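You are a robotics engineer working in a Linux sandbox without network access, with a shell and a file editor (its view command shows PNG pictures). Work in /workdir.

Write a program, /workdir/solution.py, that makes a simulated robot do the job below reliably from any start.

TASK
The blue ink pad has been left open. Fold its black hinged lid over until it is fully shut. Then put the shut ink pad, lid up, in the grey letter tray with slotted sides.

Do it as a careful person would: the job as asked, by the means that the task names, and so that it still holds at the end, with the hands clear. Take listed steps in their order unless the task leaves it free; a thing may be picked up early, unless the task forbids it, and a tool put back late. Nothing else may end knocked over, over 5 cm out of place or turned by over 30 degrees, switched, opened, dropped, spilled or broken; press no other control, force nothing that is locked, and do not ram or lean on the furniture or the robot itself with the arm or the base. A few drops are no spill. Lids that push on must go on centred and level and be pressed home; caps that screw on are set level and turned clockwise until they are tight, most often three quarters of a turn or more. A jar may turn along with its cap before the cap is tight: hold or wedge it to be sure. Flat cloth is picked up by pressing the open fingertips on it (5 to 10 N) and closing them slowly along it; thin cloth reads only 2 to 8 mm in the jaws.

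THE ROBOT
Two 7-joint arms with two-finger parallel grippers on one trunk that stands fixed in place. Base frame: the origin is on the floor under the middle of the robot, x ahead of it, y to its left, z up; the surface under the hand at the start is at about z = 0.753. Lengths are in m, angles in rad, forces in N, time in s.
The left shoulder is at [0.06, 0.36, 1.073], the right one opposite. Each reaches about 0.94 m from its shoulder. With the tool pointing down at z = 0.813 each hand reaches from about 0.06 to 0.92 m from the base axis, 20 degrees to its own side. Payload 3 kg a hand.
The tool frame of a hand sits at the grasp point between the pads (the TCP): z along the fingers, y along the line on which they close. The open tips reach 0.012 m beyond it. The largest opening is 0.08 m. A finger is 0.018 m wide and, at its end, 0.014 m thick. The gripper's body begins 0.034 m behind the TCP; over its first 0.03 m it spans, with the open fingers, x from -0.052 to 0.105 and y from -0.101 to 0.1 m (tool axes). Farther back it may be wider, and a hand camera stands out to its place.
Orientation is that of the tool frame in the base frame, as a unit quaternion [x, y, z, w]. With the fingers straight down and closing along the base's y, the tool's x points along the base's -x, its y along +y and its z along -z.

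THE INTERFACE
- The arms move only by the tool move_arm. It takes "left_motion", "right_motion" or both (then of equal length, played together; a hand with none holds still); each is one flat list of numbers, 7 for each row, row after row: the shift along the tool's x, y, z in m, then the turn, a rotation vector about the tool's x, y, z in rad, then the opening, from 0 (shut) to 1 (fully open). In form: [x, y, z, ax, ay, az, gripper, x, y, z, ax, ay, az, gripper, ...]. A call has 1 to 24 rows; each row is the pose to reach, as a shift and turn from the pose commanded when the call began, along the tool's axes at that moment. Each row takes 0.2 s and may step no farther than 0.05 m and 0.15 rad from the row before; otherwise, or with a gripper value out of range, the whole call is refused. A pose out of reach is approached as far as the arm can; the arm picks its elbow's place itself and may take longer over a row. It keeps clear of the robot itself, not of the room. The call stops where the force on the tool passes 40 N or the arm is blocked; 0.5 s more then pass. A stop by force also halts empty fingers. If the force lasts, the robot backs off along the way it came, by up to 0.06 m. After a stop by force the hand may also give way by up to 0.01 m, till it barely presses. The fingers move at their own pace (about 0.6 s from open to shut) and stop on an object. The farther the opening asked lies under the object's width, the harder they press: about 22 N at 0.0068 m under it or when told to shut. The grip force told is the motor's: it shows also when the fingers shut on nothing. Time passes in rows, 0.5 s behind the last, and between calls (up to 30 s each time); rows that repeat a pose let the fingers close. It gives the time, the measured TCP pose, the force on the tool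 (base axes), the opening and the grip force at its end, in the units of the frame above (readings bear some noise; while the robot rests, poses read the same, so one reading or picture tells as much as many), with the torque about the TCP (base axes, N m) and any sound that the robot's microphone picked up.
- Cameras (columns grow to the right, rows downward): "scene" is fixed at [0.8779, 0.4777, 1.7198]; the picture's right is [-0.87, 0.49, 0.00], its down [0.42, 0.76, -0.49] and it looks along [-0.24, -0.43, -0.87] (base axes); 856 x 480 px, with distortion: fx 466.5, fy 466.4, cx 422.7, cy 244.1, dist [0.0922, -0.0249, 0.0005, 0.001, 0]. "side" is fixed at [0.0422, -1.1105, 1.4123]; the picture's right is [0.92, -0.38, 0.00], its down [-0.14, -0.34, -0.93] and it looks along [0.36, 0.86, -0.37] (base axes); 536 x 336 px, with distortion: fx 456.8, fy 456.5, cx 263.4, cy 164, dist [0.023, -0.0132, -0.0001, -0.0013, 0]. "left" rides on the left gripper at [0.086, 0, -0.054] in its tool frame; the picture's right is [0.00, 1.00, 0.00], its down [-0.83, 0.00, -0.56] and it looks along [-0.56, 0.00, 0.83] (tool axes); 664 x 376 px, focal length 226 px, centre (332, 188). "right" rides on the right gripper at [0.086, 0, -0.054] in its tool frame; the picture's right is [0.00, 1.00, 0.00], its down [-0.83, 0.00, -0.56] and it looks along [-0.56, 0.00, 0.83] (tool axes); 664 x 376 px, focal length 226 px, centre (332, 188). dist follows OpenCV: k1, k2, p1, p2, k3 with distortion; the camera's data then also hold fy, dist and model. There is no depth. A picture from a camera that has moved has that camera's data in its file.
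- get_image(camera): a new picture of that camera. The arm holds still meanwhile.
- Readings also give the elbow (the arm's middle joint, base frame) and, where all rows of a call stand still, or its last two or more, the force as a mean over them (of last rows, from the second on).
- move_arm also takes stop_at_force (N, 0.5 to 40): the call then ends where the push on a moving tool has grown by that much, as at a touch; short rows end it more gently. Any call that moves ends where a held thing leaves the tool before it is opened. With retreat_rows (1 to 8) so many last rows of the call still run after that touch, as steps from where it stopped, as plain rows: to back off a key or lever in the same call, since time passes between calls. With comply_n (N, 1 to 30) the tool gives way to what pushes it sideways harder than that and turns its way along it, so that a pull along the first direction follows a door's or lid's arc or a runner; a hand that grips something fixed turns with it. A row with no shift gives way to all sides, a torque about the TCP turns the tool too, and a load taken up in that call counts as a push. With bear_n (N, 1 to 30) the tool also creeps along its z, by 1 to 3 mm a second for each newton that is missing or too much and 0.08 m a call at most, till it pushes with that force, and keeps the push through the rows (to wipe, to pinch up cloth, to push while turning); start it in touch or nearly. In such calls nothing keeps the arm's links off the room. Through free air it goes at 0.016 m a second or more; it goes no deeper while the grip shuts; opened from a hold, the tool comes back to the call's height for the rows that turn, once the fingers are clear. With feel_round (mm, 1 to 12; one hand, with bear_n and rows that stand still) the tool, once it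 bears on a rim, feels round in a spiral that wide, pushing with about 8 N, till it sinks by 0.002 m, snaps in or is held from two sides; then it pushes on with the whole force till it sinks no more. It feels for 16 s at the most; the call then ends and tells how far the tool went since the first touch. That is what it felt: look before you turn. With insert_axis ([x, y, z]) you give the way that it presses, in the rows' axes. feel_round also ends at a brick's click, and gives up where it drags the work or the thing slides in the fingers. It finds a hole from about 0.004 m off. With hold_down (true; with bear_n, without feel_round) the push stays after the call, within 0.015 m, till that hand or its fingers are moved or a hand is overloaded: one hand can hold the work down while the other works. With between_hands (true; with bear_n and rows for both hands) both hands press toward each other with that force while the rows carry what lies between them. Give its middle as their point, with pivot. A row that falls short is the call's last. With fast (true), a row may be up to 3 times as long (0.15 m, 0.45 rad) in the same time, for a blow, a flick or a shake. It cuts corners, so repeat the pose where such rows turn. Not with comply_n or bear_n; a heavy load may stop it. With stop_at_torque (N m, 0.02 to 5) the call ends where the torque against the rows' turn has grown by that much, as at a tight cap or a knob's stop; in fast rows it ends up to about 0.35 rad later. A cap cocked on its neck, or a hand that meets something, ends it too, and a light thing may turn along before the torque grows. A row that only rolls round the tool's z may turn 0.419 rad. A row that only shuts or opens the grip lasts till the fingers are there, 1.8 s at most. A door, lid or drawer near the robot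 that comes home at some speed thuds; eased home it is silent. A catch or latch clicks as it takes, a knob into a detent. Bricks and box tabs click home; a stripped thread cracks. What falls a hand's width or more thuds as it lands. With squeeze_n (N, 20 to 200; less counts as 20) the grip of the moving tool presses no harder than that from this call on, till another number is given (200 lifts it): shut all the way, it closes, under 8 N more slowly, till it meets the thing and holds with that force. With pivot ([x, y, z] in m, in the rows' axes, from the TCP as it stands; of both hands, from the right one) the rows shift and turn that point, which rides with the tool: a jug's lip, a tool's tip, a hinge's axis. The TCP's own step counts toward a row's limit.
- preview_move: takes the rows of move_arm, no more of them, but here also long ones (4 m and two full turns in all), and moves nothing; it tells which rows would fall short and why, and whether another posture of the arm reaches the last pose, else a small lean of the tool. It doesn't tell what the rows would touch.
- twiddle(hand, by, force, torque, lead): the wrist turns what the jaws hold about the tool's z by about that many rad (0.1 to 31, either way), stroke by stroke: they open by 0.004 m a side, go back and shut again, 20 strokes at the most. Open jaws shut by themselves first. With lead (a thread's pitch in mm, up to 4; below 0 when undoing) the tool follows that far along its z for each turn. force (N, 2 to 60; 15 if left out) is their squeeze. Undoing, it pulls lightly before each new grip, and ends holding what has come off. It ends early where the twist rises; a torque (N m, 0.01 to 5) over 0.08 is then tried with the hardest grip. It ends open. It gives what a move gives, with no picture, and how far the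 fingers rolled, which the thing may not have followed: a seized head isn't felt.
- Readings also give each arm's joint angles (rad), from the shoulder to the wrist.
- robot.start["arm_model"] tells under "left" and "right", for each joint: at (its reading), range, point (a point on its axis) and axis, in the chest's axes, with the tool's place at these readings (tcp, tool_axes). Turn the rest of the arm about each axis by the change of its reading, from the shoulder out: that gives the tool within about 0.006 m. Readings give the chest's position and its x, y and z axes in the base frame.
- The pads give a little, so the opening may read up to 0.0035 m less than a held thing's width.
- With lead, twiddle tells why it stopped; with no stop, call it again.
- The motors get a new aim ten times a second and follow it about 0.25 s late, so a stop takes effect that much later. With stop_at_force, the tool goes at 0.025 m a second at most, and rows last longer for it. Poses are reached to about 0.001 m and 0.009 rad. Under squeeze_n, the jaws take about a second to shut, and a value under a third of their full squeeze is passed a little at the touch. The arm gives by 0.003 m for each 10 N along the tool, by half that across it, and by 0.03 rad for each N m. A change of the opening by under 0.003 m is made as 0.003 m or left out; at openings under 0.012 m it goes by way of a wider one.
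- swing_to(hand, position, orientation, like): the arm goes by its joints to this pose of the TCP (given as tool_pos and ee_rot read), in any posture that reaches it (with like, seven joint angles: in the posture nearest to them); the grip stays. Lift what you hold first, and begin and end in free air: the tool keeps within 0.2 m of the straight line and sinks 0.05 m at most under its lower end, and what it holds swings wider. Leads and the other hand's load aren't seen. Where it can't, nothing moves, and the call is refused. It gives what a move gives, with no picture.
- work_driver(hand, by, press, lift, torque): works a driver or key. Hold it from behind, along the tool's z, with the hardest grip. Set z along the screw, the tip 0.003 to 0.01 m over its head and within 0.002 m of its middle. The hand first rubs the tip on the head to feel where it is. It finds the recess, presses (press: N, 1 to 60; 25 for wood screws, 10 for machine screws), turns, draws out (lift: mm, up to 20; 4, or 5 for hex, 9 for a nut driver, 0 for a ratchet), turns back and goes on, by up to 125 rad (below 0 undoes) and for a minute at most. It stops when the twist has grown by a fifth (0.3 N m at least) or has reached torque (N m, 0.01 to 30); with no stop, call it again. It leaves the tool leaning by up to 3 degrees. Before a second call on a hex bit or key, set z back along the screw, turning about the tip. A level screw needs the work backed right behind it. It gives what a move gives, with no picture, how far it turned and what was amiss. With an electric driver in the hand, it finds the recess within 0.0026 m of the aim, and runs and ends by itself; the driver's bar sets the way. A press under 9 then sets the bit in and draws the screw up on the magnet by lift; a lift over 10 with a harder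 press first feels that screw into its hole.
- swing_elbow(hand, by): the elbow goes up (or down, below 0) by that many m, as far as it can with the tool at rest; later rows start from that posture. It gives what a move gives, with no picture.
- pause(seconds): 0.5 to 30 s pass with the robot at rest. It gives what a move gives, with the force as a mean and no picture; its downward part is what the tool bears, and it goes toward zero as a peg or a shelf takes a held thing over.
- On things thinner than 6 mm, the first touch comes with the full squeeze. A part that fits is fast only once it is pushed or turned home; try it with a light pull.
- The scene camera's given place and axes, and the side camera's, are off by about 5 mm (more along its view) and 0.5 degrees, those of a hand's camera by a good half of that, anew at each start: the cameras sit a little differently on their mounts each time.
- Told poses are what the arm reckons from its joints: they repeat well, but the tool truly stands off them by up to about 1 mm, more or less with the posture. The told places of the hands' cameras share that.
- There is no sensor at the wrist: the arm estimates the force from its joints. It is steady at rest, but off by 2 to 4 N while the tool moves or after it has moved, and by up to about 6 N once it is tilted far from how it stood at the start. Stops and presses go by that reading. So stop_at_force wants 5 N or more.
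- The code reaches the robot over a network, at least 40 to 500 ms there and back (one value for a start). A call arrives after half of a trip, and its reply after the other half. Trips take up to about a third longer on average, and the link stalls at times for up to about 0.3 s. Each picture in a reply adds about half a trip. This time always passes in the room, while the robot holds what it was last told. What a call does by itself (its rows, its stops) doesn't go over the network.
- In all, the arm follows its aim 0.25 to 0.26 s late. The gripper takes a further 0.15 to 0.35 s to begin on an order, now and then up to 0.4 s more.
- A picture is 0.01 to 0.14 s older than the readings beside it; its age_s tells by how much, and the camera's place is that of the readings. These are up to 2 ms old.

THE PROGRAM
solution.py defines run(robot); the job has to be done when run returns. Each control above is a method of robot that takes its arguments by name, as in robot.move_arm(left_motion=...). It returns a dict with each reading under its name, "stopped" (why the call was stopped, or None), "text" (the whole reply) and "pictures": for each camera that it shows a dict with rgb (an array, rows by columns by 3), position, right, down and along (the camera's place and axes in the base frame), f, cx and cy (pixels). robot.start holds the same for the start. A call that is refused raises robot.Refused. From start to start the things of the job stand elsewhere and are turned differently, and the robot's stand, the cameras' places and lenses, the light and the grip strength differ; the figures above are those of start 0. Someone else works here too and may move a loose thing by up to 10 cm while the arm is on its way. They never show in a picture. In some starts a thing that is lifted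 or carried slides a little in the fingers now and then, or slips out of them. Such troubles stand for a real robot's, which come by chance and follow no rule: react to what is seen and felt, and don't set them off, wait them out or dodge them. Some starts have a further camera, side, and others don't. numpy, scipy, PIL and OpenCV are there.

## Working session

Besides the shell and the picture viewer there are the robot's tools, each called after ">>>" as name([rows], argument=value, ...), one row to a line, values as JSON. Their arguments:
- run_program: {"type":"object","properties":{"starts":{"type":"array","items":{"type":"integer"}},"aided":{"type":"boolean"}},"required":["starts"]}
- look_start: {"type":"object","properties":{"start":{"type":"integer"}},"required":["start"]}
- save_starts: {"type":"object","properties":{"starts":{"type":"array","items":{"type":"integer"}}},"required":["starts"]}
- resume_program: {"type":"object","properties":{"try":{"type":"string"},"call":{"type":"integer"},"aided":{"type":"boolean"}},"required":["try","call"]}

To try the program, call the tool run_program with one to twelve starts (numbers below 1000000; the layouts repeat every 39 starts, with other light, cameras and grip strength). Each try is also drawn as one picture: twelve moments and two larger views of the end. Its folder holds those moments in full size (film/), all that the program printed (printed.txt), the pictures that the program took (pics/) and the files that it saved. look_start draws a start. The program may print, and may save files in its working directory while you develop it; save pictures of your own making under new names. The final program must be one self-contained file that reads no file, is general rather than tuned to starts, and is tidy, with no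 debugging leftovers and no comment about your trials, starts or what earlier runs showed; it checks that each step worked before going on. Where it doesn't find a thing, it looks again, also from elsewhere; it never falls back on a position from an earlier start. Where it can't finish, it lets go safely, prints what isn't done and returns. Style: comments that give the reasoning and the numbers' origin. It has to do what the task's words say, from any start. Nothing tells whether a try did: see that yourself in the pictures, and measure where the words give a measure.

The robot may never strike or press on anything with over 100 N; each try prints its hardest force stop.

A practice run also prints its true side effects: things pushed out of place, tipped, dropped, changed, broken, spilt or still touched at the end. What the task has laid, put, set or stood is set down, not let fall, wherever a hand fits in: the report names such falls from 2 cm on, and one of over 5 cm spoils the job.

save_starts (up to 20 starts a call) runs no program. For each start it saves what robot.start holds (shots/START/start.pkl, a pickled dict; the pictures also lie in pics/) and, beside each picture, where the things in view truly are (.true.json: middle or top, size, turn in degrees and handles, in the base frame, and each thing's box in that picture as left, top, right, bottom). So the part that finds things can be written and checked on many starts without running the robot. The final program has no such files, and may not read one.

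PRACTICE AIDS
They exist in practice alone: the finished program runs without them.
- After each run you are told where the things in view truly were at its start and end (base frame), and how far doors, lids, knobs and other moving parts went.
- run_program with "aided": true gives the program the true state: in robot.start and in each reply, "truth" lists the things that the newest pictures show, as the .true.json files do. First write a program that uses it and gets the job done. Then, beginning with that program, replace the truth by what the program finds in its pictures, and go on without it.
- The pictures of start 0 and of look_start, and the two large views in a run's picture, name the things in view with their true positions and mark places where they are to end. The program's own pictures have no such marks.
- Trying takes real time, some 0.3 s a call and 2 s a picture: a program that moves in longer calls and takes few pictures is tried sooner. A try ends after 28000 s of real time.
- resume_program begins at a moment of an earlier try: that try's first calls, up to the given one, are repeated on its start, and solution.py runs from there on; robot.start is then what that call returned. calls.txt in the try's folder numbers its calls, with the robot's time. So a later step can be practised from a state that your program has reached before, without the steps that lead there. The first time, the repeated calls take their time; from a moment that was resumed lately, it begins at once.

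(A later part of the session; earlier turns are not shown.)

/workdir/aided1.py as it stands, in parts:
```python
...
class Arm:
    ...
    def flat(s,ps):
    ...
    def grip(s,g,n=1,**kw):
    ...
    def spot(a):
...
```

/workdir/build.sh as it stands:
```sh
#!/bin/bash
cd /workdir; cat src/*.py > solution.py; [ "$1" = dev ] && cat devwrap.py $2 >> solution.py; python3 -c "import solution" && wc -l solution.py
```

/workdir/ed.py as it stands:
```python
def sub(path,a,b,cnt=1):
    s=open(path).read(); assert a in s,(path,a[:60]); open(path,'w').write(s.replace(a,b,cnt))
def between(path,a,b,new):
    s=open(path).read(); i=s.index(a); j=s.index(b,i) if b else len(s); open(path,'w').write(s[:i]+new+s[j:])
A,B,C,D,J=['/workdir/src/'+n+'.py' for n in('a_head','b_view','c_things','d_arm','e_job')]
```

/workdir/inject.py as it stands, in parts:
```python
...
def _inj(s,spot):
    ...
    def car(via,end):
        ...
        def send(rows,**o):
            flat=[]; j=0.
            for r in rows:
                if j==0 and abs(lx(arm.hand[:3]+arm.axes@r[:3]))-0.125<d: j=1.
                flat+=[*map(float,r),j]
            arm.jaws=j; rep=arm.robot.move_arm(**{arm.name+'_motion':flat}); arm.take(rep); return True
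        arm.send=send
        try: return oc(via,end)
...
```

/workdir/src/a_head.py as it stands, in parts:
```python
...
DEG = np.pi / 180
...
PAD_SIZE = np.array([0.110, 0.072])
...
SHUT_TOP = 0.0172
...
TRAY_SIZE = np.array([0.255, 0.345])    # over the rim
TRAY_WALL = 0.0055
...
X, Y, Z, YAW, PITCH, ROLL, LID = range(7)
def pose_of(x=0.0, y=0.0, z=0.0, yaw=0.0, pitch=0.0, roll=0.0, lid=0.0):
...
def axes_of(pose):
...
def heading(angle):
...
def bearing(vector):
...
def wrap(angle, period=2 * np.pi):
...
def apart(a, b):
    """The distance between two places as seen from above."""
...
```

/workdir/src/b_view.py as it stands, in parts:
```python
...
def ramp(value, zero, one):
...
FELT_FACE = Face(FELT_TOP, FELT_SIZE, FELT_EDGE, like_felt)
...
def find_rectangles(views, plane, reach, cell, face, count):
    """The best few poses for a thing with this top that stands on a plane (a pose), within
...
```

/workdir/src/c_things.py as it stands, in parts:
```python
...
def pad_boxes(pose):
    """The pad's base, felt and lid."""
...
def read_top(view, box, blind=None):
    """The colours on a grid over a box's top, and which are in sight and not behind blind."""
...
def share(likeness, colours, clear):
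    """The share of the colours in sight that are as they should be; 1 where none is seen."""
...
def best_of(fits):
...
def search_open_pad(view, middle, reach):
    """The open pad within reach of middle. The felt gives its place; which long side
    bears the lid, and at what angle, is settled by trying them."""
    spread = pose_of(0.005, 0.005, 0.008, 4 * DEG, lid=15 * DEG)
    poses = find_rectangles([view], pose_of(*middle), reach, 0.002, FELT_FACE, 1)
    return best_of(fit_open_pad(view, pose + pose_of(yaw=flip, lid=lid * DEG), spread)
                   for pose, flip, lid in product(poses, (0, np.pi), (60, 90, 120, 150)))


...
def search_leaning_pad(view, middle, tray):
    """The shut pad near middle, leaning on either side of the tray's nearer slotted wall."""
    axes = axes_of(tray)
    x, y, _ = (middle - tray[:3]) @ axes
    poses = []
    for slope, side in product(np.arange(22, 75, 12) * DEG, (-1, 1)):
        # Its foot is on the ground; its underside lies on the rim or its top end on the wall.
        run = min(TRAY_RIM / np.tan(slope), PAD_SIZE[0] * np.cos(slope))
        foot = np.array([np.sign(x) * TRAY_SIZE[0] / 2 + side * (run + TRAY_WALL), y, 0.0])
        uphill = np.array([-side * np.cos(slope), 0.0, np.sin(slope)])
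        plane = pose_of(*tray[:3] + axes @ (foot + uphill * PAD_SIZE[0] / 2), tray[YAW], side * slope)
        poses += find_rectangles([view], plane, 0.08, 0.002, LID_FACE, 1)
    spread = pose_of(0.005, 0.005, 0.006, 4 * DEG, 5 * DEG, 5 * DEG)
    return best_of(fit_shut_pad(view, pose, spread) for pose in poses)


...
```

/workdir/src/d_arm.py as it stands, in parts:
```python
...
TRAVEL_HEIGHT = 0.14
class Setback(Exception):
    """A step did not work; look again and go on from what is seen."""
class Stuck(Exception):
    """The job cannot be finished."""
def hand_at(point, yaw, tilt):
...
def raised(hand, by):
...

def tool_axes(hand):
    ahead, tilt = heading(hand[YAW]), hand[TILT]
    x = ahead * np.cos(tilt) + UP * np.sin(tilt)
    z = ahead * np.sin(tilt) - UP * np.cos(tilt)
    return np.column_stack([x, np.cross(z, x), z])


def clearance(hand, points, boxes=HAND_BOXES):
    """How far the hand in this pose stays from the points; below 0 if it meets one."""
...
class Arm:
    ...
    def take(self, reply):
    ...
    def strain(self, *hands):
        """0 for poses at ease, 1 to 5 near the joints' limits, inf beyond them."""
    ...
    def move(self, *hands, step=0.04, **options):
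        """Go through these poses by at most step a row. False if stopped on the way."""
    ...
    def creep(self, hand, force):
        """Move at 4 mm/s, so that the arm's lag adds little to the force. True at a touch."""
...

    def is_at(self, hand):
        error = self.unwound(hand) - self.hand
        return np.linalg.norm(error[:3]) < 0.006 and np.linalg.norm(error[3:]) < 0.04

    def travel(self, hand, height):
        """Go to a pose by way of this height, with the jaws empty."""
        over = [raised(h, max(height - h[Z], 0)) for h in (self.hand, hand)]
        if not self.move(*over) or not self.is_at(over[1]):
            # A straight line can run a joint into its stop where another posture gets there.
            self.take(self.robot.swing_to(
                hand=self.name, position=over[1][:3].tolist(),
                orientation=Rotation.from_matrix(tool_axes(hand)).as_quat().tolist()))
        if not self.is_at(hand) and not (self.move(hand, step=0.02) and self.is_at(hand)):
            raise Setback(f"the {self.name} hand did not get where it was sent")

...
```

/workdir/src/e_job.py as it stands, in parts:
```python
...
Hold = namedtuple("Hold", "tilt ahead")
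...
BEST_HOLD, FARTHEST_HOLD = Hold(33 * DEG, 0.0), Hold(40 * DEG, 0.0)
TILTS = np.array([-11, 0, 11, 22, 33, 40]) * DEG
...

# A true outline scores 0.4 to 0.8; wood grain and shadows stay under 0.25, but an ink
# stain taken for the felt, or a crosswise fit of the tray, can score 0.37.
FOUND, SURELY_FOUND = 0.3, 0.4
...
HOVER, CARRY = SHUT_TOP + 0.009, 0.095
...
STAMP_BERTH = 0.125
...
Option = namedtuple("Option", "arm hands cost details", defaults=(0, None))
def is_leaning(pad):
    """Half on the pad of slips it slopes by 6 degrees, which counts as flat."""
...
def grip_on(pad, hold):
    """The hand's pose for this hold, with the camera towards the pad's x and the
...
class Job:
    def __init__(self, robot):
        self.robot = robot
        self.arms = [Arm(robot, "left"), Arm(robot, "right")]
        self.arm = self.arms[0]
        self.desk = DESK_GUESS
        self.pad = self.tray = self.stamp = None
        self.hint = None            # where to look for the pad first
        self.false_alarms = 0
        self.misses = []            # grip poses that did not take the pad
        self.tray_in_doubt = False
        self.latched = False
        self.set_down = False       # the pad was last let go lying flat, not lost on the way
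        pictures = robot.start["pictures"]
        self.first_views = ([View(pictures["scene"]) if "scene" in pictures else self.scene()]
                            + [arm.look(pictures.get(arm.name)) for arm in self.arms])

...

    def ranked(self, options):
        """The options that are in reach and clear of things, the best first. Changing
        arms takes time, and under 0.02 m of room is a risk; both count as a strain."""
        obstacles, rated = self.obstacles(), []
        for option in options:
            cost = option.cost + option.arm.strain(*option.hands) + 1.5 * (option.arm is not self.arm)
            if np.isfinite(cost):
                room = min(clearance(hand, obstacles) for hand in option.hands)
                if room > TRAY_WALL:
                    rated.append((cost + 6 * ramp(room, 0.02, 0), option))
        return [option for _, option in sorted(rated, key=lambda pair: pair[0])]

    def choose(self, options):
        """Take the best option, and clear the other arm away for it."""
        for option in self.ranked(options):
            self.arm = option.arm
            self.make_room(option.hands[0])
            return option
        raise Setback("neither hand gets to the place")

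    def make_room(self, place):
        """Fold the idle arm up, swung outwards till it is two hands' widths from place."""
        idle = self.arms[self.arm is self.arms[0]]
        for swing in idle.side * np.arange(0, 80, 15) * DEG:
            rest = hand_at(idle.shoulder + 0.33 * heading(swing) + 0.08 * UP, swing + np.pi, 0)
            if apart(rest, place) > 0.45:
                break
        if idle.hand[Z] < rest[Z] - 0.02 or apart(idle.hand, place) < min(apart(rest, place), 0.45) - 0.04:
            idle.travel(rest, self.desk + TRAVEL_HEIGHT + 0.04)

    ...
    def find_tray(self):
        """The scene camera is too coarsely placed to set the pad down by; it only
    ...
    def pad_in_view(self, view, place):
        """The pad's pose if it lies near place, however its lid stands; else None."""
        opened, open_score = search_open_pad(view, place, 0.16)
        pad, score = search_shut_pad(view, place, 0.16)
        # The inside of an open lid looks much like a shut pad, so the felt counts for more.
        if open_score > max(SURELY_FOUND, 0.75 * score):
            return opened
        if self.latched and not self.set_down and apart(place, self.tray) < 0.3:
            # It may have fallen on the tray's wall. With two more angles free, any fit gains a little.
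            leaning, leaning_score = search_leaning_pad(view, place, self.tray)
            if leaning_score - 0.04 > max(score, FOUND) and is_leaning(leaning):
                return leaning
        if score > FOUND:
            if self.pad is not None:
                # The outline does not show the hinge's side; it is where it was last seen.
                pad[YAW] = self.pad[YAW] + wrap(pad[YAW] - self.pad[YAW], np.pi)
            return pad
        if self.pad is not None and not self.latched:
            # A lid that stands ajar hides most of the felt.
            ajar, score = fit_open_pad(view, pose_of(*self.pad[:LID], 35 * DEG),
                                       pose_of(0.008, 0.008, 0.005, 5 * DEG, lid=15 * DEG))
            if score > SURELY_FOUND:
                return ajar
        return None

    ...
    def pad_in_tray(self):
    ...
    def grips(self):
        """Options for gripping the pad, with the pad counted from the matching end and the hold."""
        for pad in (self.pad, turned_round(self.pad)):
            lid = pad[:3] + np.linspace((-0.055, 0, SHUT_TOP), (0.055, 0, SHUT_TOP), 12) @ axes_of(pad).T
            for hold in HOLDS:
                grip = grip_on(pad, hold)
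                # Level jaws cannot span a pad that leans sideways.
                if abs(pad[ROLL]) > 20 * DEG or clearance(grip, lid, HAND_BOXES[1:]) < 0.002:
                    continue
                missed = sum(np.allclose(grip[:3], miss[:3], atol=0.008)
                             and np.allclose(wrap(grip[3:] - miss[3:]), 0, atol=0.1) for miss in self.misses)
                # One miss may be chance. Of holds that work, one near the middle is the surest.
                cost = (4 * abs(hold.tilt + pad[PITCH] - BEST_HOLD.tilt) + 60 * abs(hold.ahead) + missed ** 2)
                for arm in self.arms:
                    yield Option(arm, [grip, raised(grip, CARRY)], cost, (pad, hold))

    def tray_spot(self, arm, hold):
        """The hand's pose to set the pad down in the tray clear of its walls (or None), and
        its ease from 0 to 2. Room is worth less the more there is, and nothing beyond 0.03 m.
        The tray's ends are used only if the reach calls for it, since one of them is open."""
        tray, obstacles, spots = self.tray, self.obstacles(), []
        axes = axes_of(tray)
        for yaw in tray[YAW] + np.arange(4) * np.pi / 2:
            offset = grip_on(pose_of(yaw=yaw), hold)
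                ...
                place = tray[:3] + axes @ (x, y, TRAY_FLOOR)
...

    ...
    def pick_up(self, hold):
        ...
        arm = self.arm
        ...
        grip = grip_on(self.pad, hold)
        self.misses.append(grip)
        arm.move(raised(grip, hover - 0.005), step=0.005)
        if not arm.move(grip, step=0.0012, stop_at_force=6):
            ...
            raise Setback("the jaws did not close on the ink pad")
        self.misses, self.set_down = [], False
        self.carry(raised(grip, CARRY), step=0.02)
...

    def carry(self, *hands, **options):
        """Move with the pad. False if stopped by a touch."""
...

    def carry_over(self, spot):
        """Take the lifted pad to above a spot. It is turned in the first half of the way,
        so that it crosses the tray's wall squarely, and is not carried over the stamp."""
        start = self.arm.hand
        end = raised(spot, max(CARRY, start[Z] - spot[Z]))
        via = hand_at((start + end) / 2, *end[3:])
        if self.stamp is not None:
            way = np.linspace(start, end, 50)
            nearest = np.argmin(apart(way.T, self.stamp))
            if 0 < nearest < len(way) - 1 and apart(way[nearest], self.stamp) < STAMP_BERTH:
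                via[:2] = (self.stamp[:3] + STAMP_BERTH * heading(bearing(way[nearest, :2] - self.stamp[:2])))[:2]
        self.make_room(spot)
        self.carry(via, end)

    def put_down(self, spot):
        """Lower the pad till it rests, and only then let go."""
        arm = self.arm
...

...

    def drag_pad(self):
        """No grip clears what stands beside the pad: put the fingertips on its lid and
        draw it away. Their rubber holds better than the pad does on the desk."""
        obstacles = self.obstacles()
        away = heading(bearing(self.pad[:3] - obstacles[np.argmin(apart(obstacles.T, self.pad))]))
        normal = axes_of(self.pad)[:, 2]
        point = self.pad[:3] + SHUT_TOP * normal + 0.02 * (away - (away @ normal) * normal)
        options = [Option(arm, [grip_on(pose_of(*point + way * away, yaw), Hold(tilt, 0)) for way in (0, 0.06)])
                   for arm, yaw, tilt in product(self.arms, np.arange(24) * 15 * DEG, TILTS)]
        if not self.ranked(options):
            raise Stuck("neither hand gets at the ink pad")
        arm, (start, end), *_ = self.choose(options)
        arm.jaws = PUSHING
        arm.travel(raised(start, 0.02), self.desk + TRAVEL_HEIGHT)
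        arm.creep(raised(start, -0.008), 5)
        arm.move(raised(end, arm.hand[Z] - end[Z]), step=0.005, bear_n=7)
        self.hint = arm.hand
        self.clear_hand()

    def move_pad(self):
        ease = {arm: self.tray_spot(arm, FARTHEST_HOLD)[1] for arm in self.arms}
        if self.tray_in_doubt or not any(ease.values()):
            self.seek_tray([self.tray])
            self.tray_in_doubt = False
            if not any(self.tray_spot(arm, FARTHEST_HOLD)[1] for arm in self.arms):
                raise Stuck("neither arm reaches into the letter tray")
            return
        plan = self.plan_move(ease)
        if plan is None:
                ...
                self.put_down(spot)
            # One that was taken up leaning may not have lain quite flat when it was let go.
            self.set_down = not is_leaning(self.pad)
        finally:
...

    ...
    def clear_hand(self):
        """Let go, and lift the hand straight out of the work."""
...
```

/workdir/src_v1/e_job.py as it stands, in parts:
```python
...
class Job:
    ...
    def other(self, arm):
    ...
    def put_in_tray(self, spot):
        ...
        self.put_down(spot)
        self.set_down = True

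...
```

View /workdir/v/a.png

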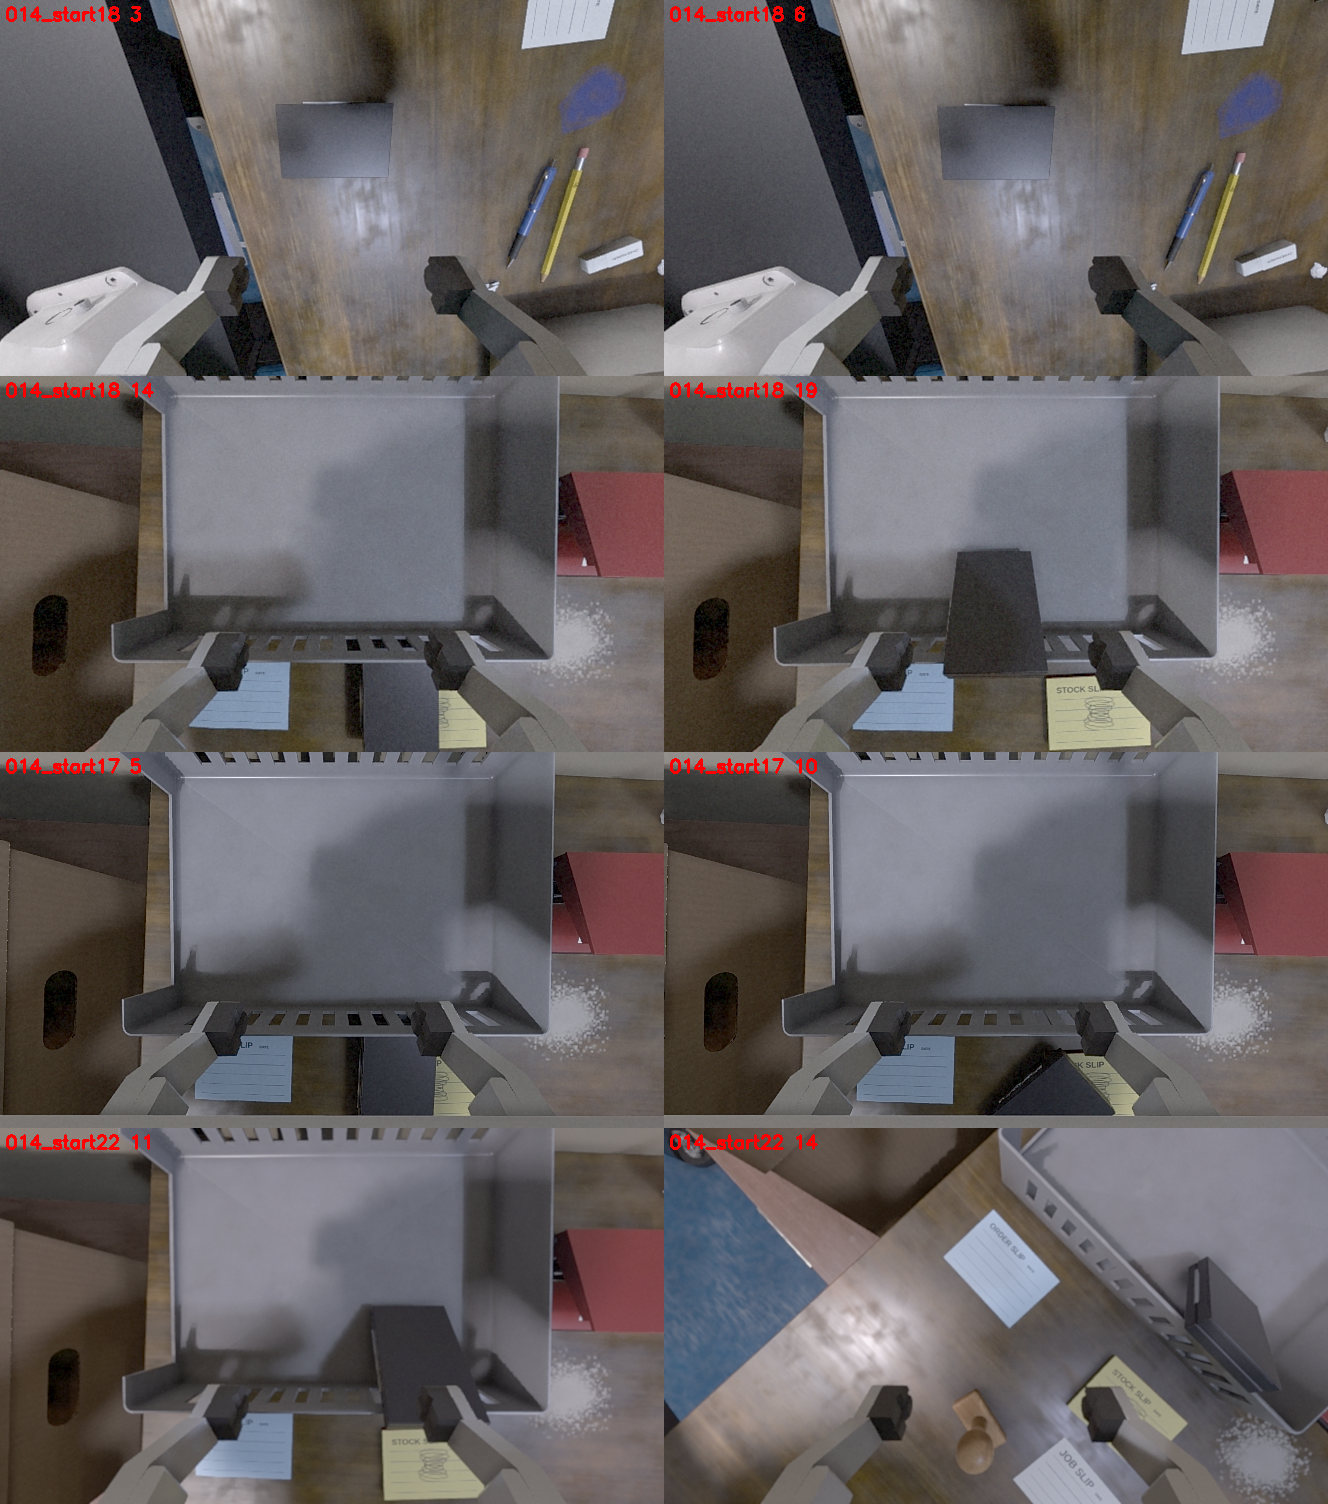

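```bash
cd /workdir && python3 - <<'E'
from ed import *
# open pad must show most of its felt
between(C,'    poses = find_rectangles([view], pose_of(*middle), reach, 0.002, FELT_FACE, 1)','    return best_of(fit_open_pad','''    # An ink stain is as blue, but would fill only a fifth of the felt.
    poses = [pose for pose in find_rectangles([view], pose_of(*middle), reach, 0.002, FELT_FACE, 1)
             if share(like_felt, *read_top(view, pad_boxes(pose)[1])) > 0.45]
''')
sub(C,'''"""The shut pad near middle, leaning on either side of the tray's nearer slotted wall."""
    axes = axes_of(tray)
    x, y, _ = (middle - tray[:3]) @ axes
''','''"""The shut pad near middle, leaning on either side of the slotted wall that faces the robot."""
    axes = axes_of(tray)
    x, y = -np.sign(tray[:3] @ axes[:, 0]) * TRAY_SIZE[0] / 2, (middle - tray[:3]) @ axes[:, 1]
''')
sub(C,'np.sign(x) * TRAY_SIZE[0] / 2 + side','x + side')
sub(J,'''            # It may have fallen on the tray's wall. With two more angles free, any fit gains a little.''',
'''            # It may have fallen on the tray's wall. With two more angles free any fit gains
            # a little, and one to the tray's own edges and shadows can score 0.46.''')
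sub(J,'leaning_score - 0.04 > max(score, FOUND) and','leaning_score > max(score + 0.04, 0.52) and')
sub(J,'''stay under 0.25, but an ink
# stain taken for the felt, or a crosswise fit of the tray, can score 0.37.''','''stay under 0.25, but the
# open pad or the tray, whose models have many edges, can score 0.37 in a wrong pose.''')
# tried poses
sub(J,"        self.misses = []            # grip poses that did not take the pad\n","        self.tried = []             # hand poses chosen since a step last worked\n")
between(J,'    def ranked(self','    def make_room','''    def ranked(self, options):
        """The options that are in reach and clear of things, the best first. Changing arms
        takes time, under 0.02 m of room is a risk, and what went wrong more than once is
        likely to do so again; all three count as a strain."""
        obstacles, rated = self.obstacles(), []
        for option in options:
            arm, hands, cost, _ = option
            tries = sum(arm is other and arm.is_near(hand, hands[0], 0.012) for other, hand in self.tried)
            cost += arm.strain(*hands) + 1.5 * (arm is not self.arm) + tries * (tries - 1)
            if np.isfinite(cost):
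                room = min(clearance(hand, obstacles) for hand in hands)
                if room > TRAY_WALL:
                    rated.append((cost + 6 * ramp(room, 0.02, 0), option))
        return [option for _, option in sorted(rated, key=lambda pair: pair[0])]

    def choose(self, options):
        """Take the best option, and clear the other arm away for it."""
        for option in self.ranked(options):
            self.arm = option.arm
            self.tried.append((option.arm, option.hands[0]))
            self.make_room(option.hands[0])
            return option
        raise Setback("neither hand gets to the place")

''')
sub(J,"arm.is_near(hand, hands[0], 0.012)","alike(hand, hands[0], 0.012)")
between(D,'    def is_at(self','    def travel','''    def is_at(self, hand):
        return alike(hand, self.hand, 0.006)

''')
sub(D,'def tool_axes(','''def alike(hand, other, slack):
    """Whether two poses differ by less than slack, at the TCP and 0.15 m from it."""
    return max(np.linalg.norm(hand[:3] - other[:3]), 0.15 * np.linalg.norm(wrap(hand[3:] - other[3:]))) < slack


def tool_axes(''')
between(J,'                missed = sum(','    def tray_spot','''                # A hold near the middle is the surest, and one that needs little turning the quickest.
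                cost = 4 * abs(hold.tilt + pad[PITCH] - BEST_HOLD.tilt) + 60 * abs(hold.ahead)
                for arm in self.arms:
                    turn = abs(wrap(grip[YAW] - bearing(self.tray[:3] - arm.shoulder)))
                    yield Option(arm, [grip, raised(grip, CARRY)], cost + 0.5 * turn, (pad, hold))

''')
sub(J,"        self.misses.append(grip)\n","")
sub(J,"self.misses, self.set_down = [], False","self.tried, self.set_down = [], False")
sub(J,"        self.false_alarms = 0\n        return False","        self.false_alarms, self.tried = 0, []\n        return False")
# turning away from the wall
between(J,'    def carry_over','    def put_down','''    def carry_over(self, spot):
        """Take the lifted pad to above a spot. It is turned before it comes near the tray,
        so that it crosses the wall squarely, and it goes round the stamp, not over it."""
        start = self.arm.hand
        end = raised(spot, max(CARRY, start[Z] - spot[Z]))
        way = np.linspace(start[:3], end[:3], 50)
        via = way[np.argmax(np.r_[apart(way[1:].T, self.tray) < 0.3, True])]
        if self.stamp is not None:
            gaps = apart(way.T, self.stamp)
            if gaps.min() < min(STAMP_BERTH, gaps[0], gaps[-1]):
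                via = way[np.argmin(gaps)]
                via += (STAMP_BERTH - gaps.min()) * heading(bearing(via - self.stamp[:3]))
        self.make_room(spot)
        self.carry(hand_at(via, *end[3:]), end)

''')
# landing places
sub(J,'''                    if room > TRAY_WALL:
                        spots.append((hand, 1 + np.sqrt(ramp(room, 0, 0.03)) - 0.1 * strain - 30 * y ** 2))
''','''                    # A pad that fell into the tray is given a new place, not left where it landed.
                    new = all(apart(place, landing) > PAD_SIZE[0] / 2 for landing in self.landings)
                    if room > TRAY_WALL:
                        spots.append((hand, 1 + new + np.sqrt(ramp(room, 0, 0.03)) - 0.1 * strain - 30 * y ** 2))
''')
sub(J,"its ease from 0 to 2","its ease from 0 to 3")
sub(J,"        self.tray_in_doubt = False\n        self.latched","        self.landings = []          # where the pad lay after falling into the tray\n        self.tray_in_doubt = False\n        self.latched")
sub(J,"    def move_pad(self):\n","    def move_pad(self):\n        if self.pad_in_tray():\n            self.landings.append(self.pad)\n")
sub(J,'''            # One that was taken up leaning may not have lain quite flat when it was let go.
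            self.set_down = not is_leaning(self.pad)''','''            self.set_down = True''')
between(J,'    def drag_pad','    def move_pad','''    def drag_pad(self):
        """No grip fits the pad where it lies: put the fingertips on its lid, draw it clear
        and turn it square to the tray. Their rubber holds better than its underside does."""
        pad, across = self.pad, axes_of(self.tray)[:, 0]
        if self.pad_in_tray():
            shift = across * np.clip((self.tray[:3] - pad[:3]) @ across, -0.06, 0.06)
        else:
            obstacles = self.obstacles()
            shift = 0.06 * heading(bearing(pad[:3] - obstacles[np.argmin(apart(obstacles.T, pad))]))
        turn = wrap(self.tray[YAW] - pad[YAW], np.pi)
        lid = pad[:3] + SHUT_TOP * axes_of(pad)[:, 2]
        options = []
        for arm, yaw, tilt, off_middle, shifted, turned in product(
                self.arms, np.arange(24) * 15 * DEG, TILTS[1::3], (0, 1), (1, 0.5), (1, 0.6, 0.3)):
            start = grip_on(pose_of(*lid + off_middle * shift / 3, yaw), Hold(tilt, 0))
            end = start + (*shifted * shift, turned * turn, 0)
            options.append(Option(arm, [start, (start + end) / 2, end], 2 * off_middle - 3 * shifted - 10 * turned))
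        if not self.ranked(options):
            raise Stuck("neither hand gets at the ink pad")
        arm, (start, _, end), *_ = self.choose(options)
        arm.jaws = 0.75             # as wide as still puts both tips on the lid
        arm.travel(raised(start, 0.02), self.desk + TRAVEL_HEIGHT)
        arm.creep(raised(start, -0.008), 5)
        arm.move(raised(end, arm.hand[Z] - end[Z]), step=0.005, bear_n=7)
        self.hint = arm.hand
        self.clear_hand()

''')
sub('inject.py',"                flat+=[*map(float,r),j]\n","                flat+=[*map(float,r),j]\n                if sum(flat[6::7])>=2: break\n")
sub('inject.py','SEED=0','SEED=1')
E
cat > resume19.py <<'E'

_Job=Job
class Job(_Job):
    def __init__(s,robot):
        st,_=_pk.load(open('/workdir/runs/%s/log.pkl'%RES,'rb')); now=robot.start; robot.start=st
        _Job.__init__(s,robot)
        for a in s.arms: a.take(now)
        s.find_tray(); s.desk=s.tray[Z]; s.latched=True; s.pad=s.hint=pose_of(*HINT,s.desk)
RES='014_start19'; HINT=(0.9,0.15)
E
./build.sh dev resume19.py
```

```text
1398 solution.py
```

>>> resume_program(try="014_start19", call=95, aided=true)

```text
start 19: the program ran to its end; ended at 245 s after 18 calls; force stops 0; side effects: none; picture: runs/015_start19/film.png
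truly, at the start (base frame, m): ink pad lid middle [0.485, -0.128, 0.783], turned to 125.2 degrees (shut 0.0, open 178.0); ink pad middle [0.459, -0.07, 0.753], turned -156.0 degrees; letter tray top [0.922, 0.129, 0.75], turned 178.0 degrees; rubber stamp middle [0.602, 0.142, 0.785], turned -105.0 degrees; loose job slip middle [0.606, 0.011, 0.747], its own corners [[0.576, 0.068, 0.746], [0.563, -0.037, 0.746], [0.637, -0.046, 0.746], [0.649, 0.059, 0.747]], 100% lying open; paper scrap middle [0.528, -0.314, 0.749], turned 175.0 degrees; white tub middle [0.642, -0.449, 0.796], turned 179.0 degrees; slip pad middle [0.714, 0.032, 0.75], turned -90.0 degrees; pen middle [0.572, -0.217, 0.751], turned -110.0 degrees; pencil middle [0.611, -0.23, 0.75], turned -101.0 degrees; loose order slip middle [0.736, 0.236, 0.747], its own corners [[0.703, 0.291, 0.746], [0.695, 0.186, 0.746], [0.769, 0.181, 0.746], [0.776, 0.286, 0.746]], 100% lying open; eraser middle [0.671, -0.291, 0.752], turned -165.0 degrees; paper scrap middle [0.747, -0.332, 0.748], turned -145.0 degrees; marker pen middle [0.832, -0.279, 0.755], turned -170.0 degrees; letter tray middle [0.922, 0.129, 0.779], turned 178.0 degrees
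truly, at the end (base frame, m): ink pad lid middle [0.916, 0.21, 0.767], turned to -0.0 degrees (shut 0.0, open 178.0); ink pad middle [0.916, 0.21, 0.757], turned -1.0 degrees; letter tray top [0.923, 0.129, 0.75], turned 178.0 degrees; loose order slip middle [0.736, 0.237, 0.747], its own corners [[0.707, 0.294, 0.746], [0.693, 0.19, 0.746], [0.766, 0.18, 0.746], [0.78, 0.284, 0.746]], 100% lying open; letter tray middle [0.923, 0.129, 0.779], turned 178.0 degrees; slip pad middle [0.714, 0.032, 0.75], turned -90.0 degrees; rubber stamp middle [0.602, 0.142, 0.785], turned -105.0 degrees; loose job slip middle [0.606, 0.011, 0.747], its own corners [[0.576, 0.068, 0.746], [0.563, -0.037, 0.746], [0.637, -0.046, 0.746], [0.649, 0.059, 0.747]], 100% lying open; punch lever middle [0.896, -0.125, 0.801], turned to -0.0 degrees (shut 0.0, open 17.0); hole punch middle [0.898, -0.125, 0.766], turned -93.0 degrees; box lid middle [0.824, 0.615, 0.826], turned -95.0 degrees; paper scrap middle [0.459, -0.67, 0.749], turned 155.0 degrees; paper scrap middle [0.483, -0.626, 0.748], turned 174.0 degrees
truly, parts that move: ink pad lid turns from 0 (shut) to 178 (open) degrees: 125.2 at the start, -0 to 125.2 on the way, -0 at the end; punch lever turns from 0 (shut) to 17 (open) degrees: -0 at the start, -0 to -0 on the way, -0 at the end; punch pins slides from 0 (shut) to 9 (open) mm: -0 at the start, -0 to -0 on the way, -0 at the end
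Done: the ink pad lies shut, lid up, in the letter tray.
```

```bash
cd /workdir
rm -rf src_v2; cp -r src src_v2; ./build.sh dev inject.py
```

```text
1418 solution.py
```

>>> run_program(starts=[23,24,25,26,27,1], aided=true)

```text
start 23: the program ran to its end; ended at 134 s after 54 calls; force stops 0; side effects: none; picture: runs/016_start23/film.png
truly, at the start (base frame, m): ink pad lid middle [0.466, -0.088, 0.78], turned to 125.2 degrees (shut 0.0, open 178.0); ink pad middle [0.407, -0.112, 0.751], turned -68.0 degrees; letter tray top [0.849, 0.139, 0.748], turned -2.0 degrees; rubber stamp middle [0.541, 0.069, 0.783], turned -101.0 degrees; loose order slip middle [0.669, 0.17, 0.744], its own corners [[0.632, 0.223, 0.744], [0.631, 0.118, 0.744], [0.705, 0.118, 0.744], [0.706, 0.223, 0.744]], 100% lying open; pen middle [0.532, -0.291, 0.749], turned -106.0 degrees; pencil middle [0.572, -0.302, 0.747], turned -97.0 degrees; paper scrap middle [0.495, -0.391, 0.747], turned 179.0 degrees; eraser middle [0.636, -0.359, 0.749], turned -161.0 degrees; loose job slip middle [0.553, -0.062, 0.744], its own corners [[0.519, -0.007, 0.744], [0.513, -0.112, 0.744], [0.587, -0.116, 0.744], [0.593, -0.012, 0.744]], 100% lying open; slip pad middle [0.659, -0.034, 0.748], turned -86.0 degrees; white tub middle [0.617, -0.519, 0.794], turned -177.0 degrees; paper scrap middle [0.715, -0.396, 0.745], turned -141.0 degrees; letter tray middle [0.849, 0.139, 0.776], turned -2.0 degrees
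truly, at the end (base frame, m): ink pad lid middle [0.794, 0.09, 0.764], turned to -0.0 degrees (shut 0.0, open 178.0); ink pad middle [0.794, 0.09, 0.755], turned -138.0 degrees; letter tray top [0.85, 0.139, 0.748], turned -2.0 degrees; loose order slip middle [0.669, 0.17, 0.744], its own corners [[0.632, 0.223, 0.744], [0.631, 0.118, 0.744], [0.705, 0.118, 0.744], [0.706, 0.223, 0.744]], 100% lying open; slip pad middle [0.659, -0.034, 0.748], turned -86.0 degrees; rubber stamp middle [0.541, 0.069, 0.783], turned -101.0 degrees; letter tray middle [0.85, 0.139, 0.776], turned -2.0 degrees; loose job slip middle [0.553, -0.062, 0.744], its own corners [[0.519, -0.007, 0.744], [0.513, -0.112, 0.744], [0.587, -0.116, 0.744], [0.593, -0.012, 0.744]], 100% lying open; punch lever middle [0.851, -0.18, 0.799], turned to -0.0 degrees (shut 0.0, open 17.0); punch pins middle [0.861, -0.18, 0.777], slid to -0.0 (shut 0.0, open 0.009); hole punch middle [0.852, -0.18, 0.764], turned -89.0 degrees; pencil middle [0.572, -0.302, 0.747], turned -97.0 degrees; pen middle [0.532, -0.291, 0.749], turned -106.0 degrees
truly, parts that move: ink pad lid turns from 0 (shut) to 178 (open) degrees: 125.2 at the start, -0 to 125.2 on the way, -0 at the end; punch lever turns from 0 (shut) to 17 (open) degrees: -0 at the start, -0 to -0 on the way, -0 at the end; punch pins slides from 0 (shut) to 9 (open) mm: -0 at the start, -0 to -0 on the way, -0 at the end
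Looking again: the ink pad slipped out of the fingers.
Looking again: the ink pad slipped out of the fingers.
Looking again: the ink pad slipped out of the fingers.
Not done: the ink pad is not set down in the tray; neither hand gets at the ink pad.

start 24: the program ran to its end; ended at 128 s after 52 calls; force stops 0; side effects: none; picture: runs/016_start24/film.png
truly, at the start (base frame, m): ink pad lid middle [0.545, -0.127, 0.785], turned to 125.2 degrees (shut 0.0, open 178.0); ink pad middle [0.481, -0.13, 0.756], turned -87.0 degrees; letter tray top [0.873, 0.06, 0.753], turned -175.0 degrees; loose order slip middle [0.675, 0.144, 0.749], its own corners [[0.636, 0.194, 0.749], [0.641, 0.09, 0.749], [0.715, 0.093, 0.749], [0.71, 0.198, 0.749]], 100% lying open; rubber stamp middle [0.554, 0.035, 0.788], turned -98.0 degrees; paper scrap middle [0.535, -0.426, 0.752], turned -178.0 degrees; pen middle [0.566, -0.325, 0.754], turned -103.0 degrees; pencil middle [0.606, -0.334, 0.753], turned -94.0 degrees; eraser middle [0.673, -0.387, 0.755], turned -158.0 degrees; white tub middle [0.664, -0.547, 0.799], turned -174.0 degrees; slip pad middle [0.678, -0.061, 0.753], turned -83.0 degrees; letter tray middle [0.873, 0.06, 0.781], turned -175.0 degrees; paper scrap middle [0.754, -0.419, 0.75], turned -138.0 degrees; loose job slip middle [0.573, -0.095, 0.75], its own corners [[0.536, -0.042, 0.749], [0.536, -0.147, 0.749], [0.61, -0.147, 0.749], [0.61, -0.042, 0.749]], 100% lying open; hand brush middle [0.704, -0.684, 0.767], turned -178.0 degrees; marker pen middle [0.832, -0.356, 0.758], turned -163.0 degrees
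truly, at the end (base frame, m): ink pad lid middle [0.872, 0.084, 0.769], turned to -0.0 degrees (shut 0.0, open 178.0); ink pad middle [0.872, 0.084, 0.76], turned -175.0 degrees; letter tray top [0.874, 0.061, 0.753], turned -175.0 degrees; letter tray middle [0.874, 0.061, 0.782], turned -175.0 degrees; loose order slip middle [0.675, 0.144, 0.749], its own corners [[0.636, 0.194, 0.749], [0.641, 0.09, 0.749], [0.715, 0.093, 0.749], [0.71, 0.198, 0.749]], 100% lying open; slip pad middle [0.678, -0.061, 0.753], turned -83.0 degrees; rubber stamp middle [0.554, 0.035, 0.788], turned -98.0 degrees; punch lever middle [0.878, -0.195, 0.804], turned to -0.0 degrees (shut 0.0, open 17.0); loose job slip middle [0.573, -0.095, 0.75], its own corners [[0.536, -0.042, 0.749], [0.536, -0.147, 0.749], [0.61, -0.147, 0.749], [0.61, -0.042, 0.749]], 100% lying open; punch pins middle [0.888, -0.194, 0.782], slid to -0.0 (shut 0.0, open 0.009); hole punch middle [0.879, -0.195, 0.769], turned -86.0 degrees; glue stick middle [0.985, -0.291, 0.797], turned -178.0 degrees
truly, parts that move: ink pad lid turns from 0 (shut) to 178 (open) degrees: 125.2 at the start, -0 to 125.2 on the way, -0 at the end; punch lever turns from 0 (shut) to 17 (open) degrees: -0 at the start, -0 to -0 on the way, -0 at the end; punch pins slides from 0 (shut) to 9 (open) mm: -0 at the start, -0 to -0 on the way, -0 at the end
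Looking again: the ink pad slipped out of the fingers.
Looking again: the ink pad slipped out of the fingers.
Done: the ink pad lies shut, lid up, in the letter tray.

start 25: the program ran to its end; ended at 209 s after 103 calls; force stops 0; side effects: ink pad tipped; picture: runs/016_start25/film.png
truly, at the start (base frame, m): ink pad lid middle [0.369, -0.115, 0.785], turned to 125.2 degrees (shut 0.0, open 178.0); ink pad middle [0.432, -0.107, 0.755], turned 97.0 degrees; letter tray top [0.898, 0.063, 0.752], turned -179.0 degrees; rubber stamp middle [0.578, 0.062, 0.787], turned -102.0 degrees; loose order slip middle [0.707, 0.161, 0.749], its own corners [[0.672, 0.215, 0.749], [0.669, 0.11, 0.749], [0.743, 0.108, 0.749], [0.746, 0.213, 0.749]], 100% lying open; slip pad middle [0.694, -0.043, 0.752], turned -87.0 degrees; pen middle [0.562, -0.298, 0.753], turned -107.0 degrees; pencil middle [0.602, -0.31, 0.752], turned -98.0 degrees; loose job slip middle [0.587, -0.069, 0.749], its own corners [[0.555, -0.014, 0.749], [0.546, -0.118, 0.749], [0.62, -0.124, 0.749], [0.628, -0.019, 0.749]], 100% lying open; paper scrap middle [0.523, -0.396, 0.751], turned 178.0 degrees; letter tray middle [0.898, 0.063, 0.781], turned -179.0 degrees; eraser middle [0.664, -0.367, 0.754], turned -162.0 degrees; white tub middle [0.642, -0.527, 0.798], turned -178.0 degrees
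truly, at the end (base frame, m): ink pad lid middle [0.731, 0.028, 0.803], turned to 0.0 degrees (shut 0.0, open 178.0); ink pad middle [0.74, 0.03, 0.803], turned 4.0 degrees; letter tray top [0.898, 0.063, 0.752], turned -179.0 degrees; slip pad middle [0.694, -0.043, 0.752], turned -87.0 degrees; rubber stamp middle [0.578, 0.062, 0.787], turned -102.0 degrees; loose order slip middle [0.707, 0.161, 0.749], its own corners [[0.672, 0.215, 0.749], [0.669, 0.11, 0.749], [0.743, 0.108, 0.749], [0.746, 0.213, 0.749]], 100% lying open; loose job slip middle [0.589, -0.073, 0.749], its own corners [[0.562, -0.015, 0.749], [0.543, -0.118, 0.749], [0.615, -0.132, 0.749], [0.635, -0.028, 0.749]], 100% lying open; letter tray middle [0.898, 0.063, 0.781], turned -179.0 degrees; punch lever middle [0.883, -0.192, 0.804], turned to -0.0 degrees (shut 0.0, open 17.0); punch pins middle [0.893, -0.192, 0.782], slid to -0.0 (shut 0.0, open 0.009); hole punch middle [0.884, -0.192, 0.768], turned -90.0 degrees; pencil middle [0.602, -0.31, 0.752], turned -98.0 degrees; pen middle [0.562, -0.298, 0.753], turned -107.0 degrees; marker pen middle [0.825, -0.349, 0.757], turned -167.0 degrees; eraser middle [0.664, -0.367, 0.754], turned -162.0 degrees
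truly, parts that move: ink pad lid turns from 0 (shut) to 178 (open) degrees: 125.2 at the start, -0 to 125.2 on the way, 0 at the end; punch lever turns from 0 (shut) to 17 (open) degrees: -0 at the start, -0 to -0 on the way, -0 at the end; punch pins slides from 0 (shut) to 9 (open) mm: -0 at the start, -0 to -0 on the way, -0 at the end
Looking again: the ink pad slipped out of the fingers.
Looking again: the ink pad slipped out of the fingers.
Looking again: the ink pad slipped out of the fingers.
Looking again: the ink pad slipped out of the fingers.
Looking again: the ink pad slipped out of the fingers.
Looking again: the ink pad slipped out of the fingers.
Looking again: the ink pad slipped out of the fingers.
Looking again: the ink pad slipped out of the fingers.
Not done: the ink pad is not set down in the tray; neither hand gets at the ink pad.

start 26: the program ran to its end; ended at 443 s after 191 calls; force stops 0; side effects: ink pad tipped; picture: runs/016_start26/film.png
truly, at the start (base frame, m): ink pad lid middle [0.307, -0.081, 0.794], turned to 125.2 degrees (shut 0.0, open 178.0); ink pad middle [0.355, -0.122, 0.765], turned 49.0 degrees; letter tray top [0.857, 0.225, 0.762], turned -170.0 degrees; rubber stamp middle [0.541, 0.171, 0.797], turned -93.0 degrees; paper scrap middle [0.562, -0.29, 0.761], turned -173.0 degrees; pen middle [0.585, -0.186, 0.763], turned -98.0 degrees; white tub middle [0.701, -0.399, 0.808], turned -169.0 degrees; pencil middle [0.626, -0.191, 0.762], turned -89.0 degrees; eraser middle [0.697, -0.238, 0.764], turned -153.0 degrees; loose job slip middle [0.572, 0.044, 0.758], its own corners [[0.53, 0.093, 0.758], [0.54, -0.011, 0.758], [0.613, -0.005, 0.758], [0.604, 0.1, 0.758]], 100% lying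 open; slip pad middle [0.673, 0.087, 0.762], turned -78.0 degrees; loose order slip middle [0.653, 0.291, 0.758], its own corners [[0.609, 0.337, 0.758], [0.623, 0.234, 0.758], [0.696, 0.244, 0.758], [0.682, 0.348, 0.758]], 100% lying open; paper scrap middle [0.781, -0.263, 0.759], turned -133.0 degrees; hand brush middle [0.754, -0.531, 0.776], turned -173.0 degrees; marker pen middle [0.853, -0.194, 0.767], turned -158.0 degrees
truly, at the end (base frame, m): ink pad lid middle [0.82, 0.224, 0.764], turned to -0.0 degrees (shut 0.0, open 178.0); ink pad middle [0.82, 0.224, 0.773], turned -102.0 degrees; letter tray top [0.854, 0.225, 0.762], turned -169.0 degrees; letter tray middle [0.854, 0.225, 0.79], turned -169.0 degrees; loose order slip middle [0.653, 0.291, 0.758], its own corners [[0.609, 0.337, 0.758], [0.623, 0.234, 0.758], [0.696, 0.244, 0.758], [0.682, 0.348, 0.758]], 100% lying open; slip pad middle [0.673, 0.087, 0.762], turned -78.0 degrees; rubber stamp middle [0.541, 0.171, 0.797], turned -93.0 degrees; punch lever middle [0.884, -0.029, 0.813], turned to -0.0 degrees (shut 0.0, open 17.0); punch pins middle [0.894, -0.028, 0.791], slid to -0.0 (shut 0.0, open 0.009); hole punch middle [0.885, -0.029, 0.778], turned -81.0 degrees; loose job slip middle [0.572, 0.044, 0.758], its own corners [[0.53, 0.093, 0.758], [0.54, -0.011, 0.758], [0.613, -0.005, 0.758], [0.604, 0.1, 0.758]], 100% lying open; marker pen middle [0.853, -0.194, 0.767], turned -158.0 degrees; pencil middle [0.626, -0.191, 0.762], turned -89.0 degrees
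truly, parts that move: ink pad lid turns from 0 (shut) to 178 (open) degrees: 125.2 at the start, -0 to 125.2 on the way, -0 at the end; punch lever turns from 0 (shut) to 17 (open) degrees: -0 at the start, -0 to -0 on the way, -0 at the end; punch pins slides from 0 (shut) to 9 (open) mm: -0 at the start, -0 to -0 on the way, -0 at the end
Looking again: the ink pad slipped out of the fingers.
Looking again: the ink pad slipped out of the fingers.
Looking again: the letter tray is not where it was.
Looking again: the ink pad slipped out of the fingers.
Looking again: the letter tray is not where it was.
Looking again: the letter tray is not where it was.
Looking again: the letter tray is not where it was.
Looking again: the letter tray is not where it was.
Looking again: the ink pad slipped out of the fingers.
Looking again: row 1 steps farther than a row can; nothing moved.
Not done: the ink pad is not set down in the tray; too many steps went wrong.

start 27: the program ran to its end; ended at 325 s after 142 calls; force stops 0; side effects: none; picture: runs/016_start27/film.png
truly, at the start (base frame, m): ink pad lid middle [0.597, -0.198, 0.778], turned to 125.2 degrees (shut 0.0, open 178.0); ink pad middle [0.646, -0.239, 0.749], turned 50.0 degrees; letter tray top [0.832, 0.311, 0.746], turned -137.0 degrees; rubber stamp middle [0.598, 0.092, 0.781], turned -60.0 degrees; loose order slip middle [0.625, 0.253, 0.742], its own corners [[0.563, 0.268, 0.742], [0.632, 0.189, 0.742], [0.688, 0.238, 0.742], [0.618, 0.317, 0.742]], 100% lying open; loose job slip middle [0.694, 0.003, 0.742], its own corners [[0.632, 0.021, 0.742], [0.698, -0.062, 0.742], [0.756, -0.016, 0.742], [0.69, 0.067, 0.742]], 100% lying open; slip pad middle [0.755, 0.094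, 0.746], turned -45.0 degrees
truly, at the end (base frame, m): ink pad lid middle [0.796, 0.359, 0.762], turned to -0.0 degrees (shut 0.0, open 178.0); ink pad middle [0.796, 0.359, 0.753], turned 44.0 degrees; letter tray top [0.831, 0.31, 0.746], turned -137.0 degrees; letter tray middle [0.831, 0.31, 0.774], turned -137.0 degrees; loose order slip middle [0.625, 0.253, 0.742], its own corners [[0.563, 0.268, 0.742], [0.632, 0.189, 0.742], [0.688, 0.238, 0.742], [0.618, 0.317, 0.742]], 100% lying open; slip pad middle [0.755, 0.094, 0.746], turned -45.0 degrees; rubber stamp middle [0.598, 0.092, 0.781], turned -60.0 degrees; punch lever middle [0.995, 0.114, 0.797], turned to -0.0 degrees (shut 0.0, open 17.0); loose job slip middle [0.694, 0.003, 0.742], its own corners [[0.632, 0.021, 0.742], [0.698, -0.062, 0.742], [0.756, -0.016, 0.742], [0.69, 0.067, 0.742]], 100% lying open; hole punch middle [0.996, 0.114, 0.762], turned -48.0 degrees; box lid middle [0.418, 0.582, 0.822], turned -50.0 degrees
truly, parts that move: ink pad lid turns from 0 (shut) to 178 (open) degrees: 125.2 at the start, -0 to 125.2 on the way, -0 at the end; punch lever turns from 0 (shut) to 17 (open) degrees: -0 at the start, -0 to -0 on the way, -0 at the end; punch pins slides from 0 (shut) to 9 (open) mm: -0 at the start, -0 to -0 on the way, -0 at the end
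Looking again: the ink pad slipped out of the fingers.
Looking again: the ink pad slipped out of the fingers.
Looking again: the ink pad slipped out of the fingers.
Looking again: the ink pad slipped out of the fingers.
Looking again: the ink pad slipped out of the fingers.
Looking again: row 1 steps farther than a row can; nothing moved.
Looking again: row 1 steps farther than a row can; nothing moved.
Looking again: the ink pad slipped out of the fingers.
Done: the ink pad lies shut, lid up, in the letter tray.

start 1: the program ran to its end; ended at 246 s after 114 calls; force stops 0; side effects: none; picture: runs/016_start1/film.png
truly, at the start (base frame, m): ink pad lid middle [0.699, -0.221, 0.794], turned to 125.2 degrees (shut 0.0, open 178.0); ink pad middle [0.714, -0.159, 0.765], turned 166.0 degrees; letter tray top [0.921, 0.23, 0.762], turned -136.0 degrees; loose order slip middle [0.716, 0.168, 0.758], its own corners [[0.653, 0.182, 0.758], [0.724, 0.105, 0.758], [0.778, 0.155, 0.758], [0.707, 0.232, 0.758]], 100% lying open; rubber stamp middle [0.691, 0.007, 0.797], turned -59.0 degrees; box lid middle [0.502, 0.493, 0.838], turned -49.0 degrees; loose job slip middle [0.789, -0.08, 0.758], its own corners [[0.727, -0.063, 0.758], [0.794, -0.145, 0.758], [0.851, -0.098, 0.758], [0.784, -0.016, 0.758]], 100% lying open; slip pad middle [0.848, 0.012, 0.762], turned -44.0 degrees; letter tray middle [0.921, 0.23, 0.79], turned -136.0 degrees
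truly, at the end (base frame, m): ink pad lid middle [0.895, 0.256, 0.778], turned to -0.0 degrees (shut 0.0, open 178.0); ink pad middle [0.895, 0.256, 0.769], turned -136.0 degrees; letter tray top [0.921, 0.23, 0.762], turned -136.0 degrees; letter tray middle [0.921, 0.23, 0.79], turned -136.0 degrees; loose order slip middle [0.716, 0.168, 0.758], its own corners [[0.653, 0.182, 0.758], [0.724, 0.105, 0.758], [0.778, 0.155, 0.758], [0.707, 0.232, 0.758]], 100% lying open; slip pad middle [0.848, 0.012, 0.762], turned -44.0 degrees; rubber stamp middle [0.691, 0.007, 0.797], turned -59.0 degrees; punch lever middle [1.087, 0.036, 0.813], turned to -0.0 degrees (shut 0.0, open 17.0); loose job slip middle [0.789, -0.086, 0.758], its own corners [[0.728, -0.066, 0.758], [0.79, -0.151, 0.758], [0.85, -0.107, 0.758], [0.787, -0.022, 0.758]], 100% lying open; hole punch middle [1.088, 0.037, 0.778], turned -47.0 degrees; glue stick middle [1.231, 0.03, 0.806], turned -139.0 degrees; box lid middle [0.502, 0.493, 0.838], turned -49.0 degrees
truly, parts that move: ink pad lid turns from 0 (shut) to 178 (open) degrees: 125.2 at the start, -0 to 125.2 on the way, -0 at the end; punch lever turns from 0 (shut) to 17 (open) degrees: -0 at the start, -0 to -0 on the way, -0 at the end; punch pins slides from 0 (shut) to 9 (open) mm: -0 at the start, -0 to -0 on the way, -0 at the end
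Looking again: the ink pad slipped out of the fingers.
Looking again: the ink pad slipped out of the fingers.
Looking again: the ink pad slipped out of the fingers.
Looking again: the ink pad slipped out of the fingers.
Looking again: the ink pad slipped out of the fingers.
Done: the ink pad lies shut, lid up, in the letter tray.
```

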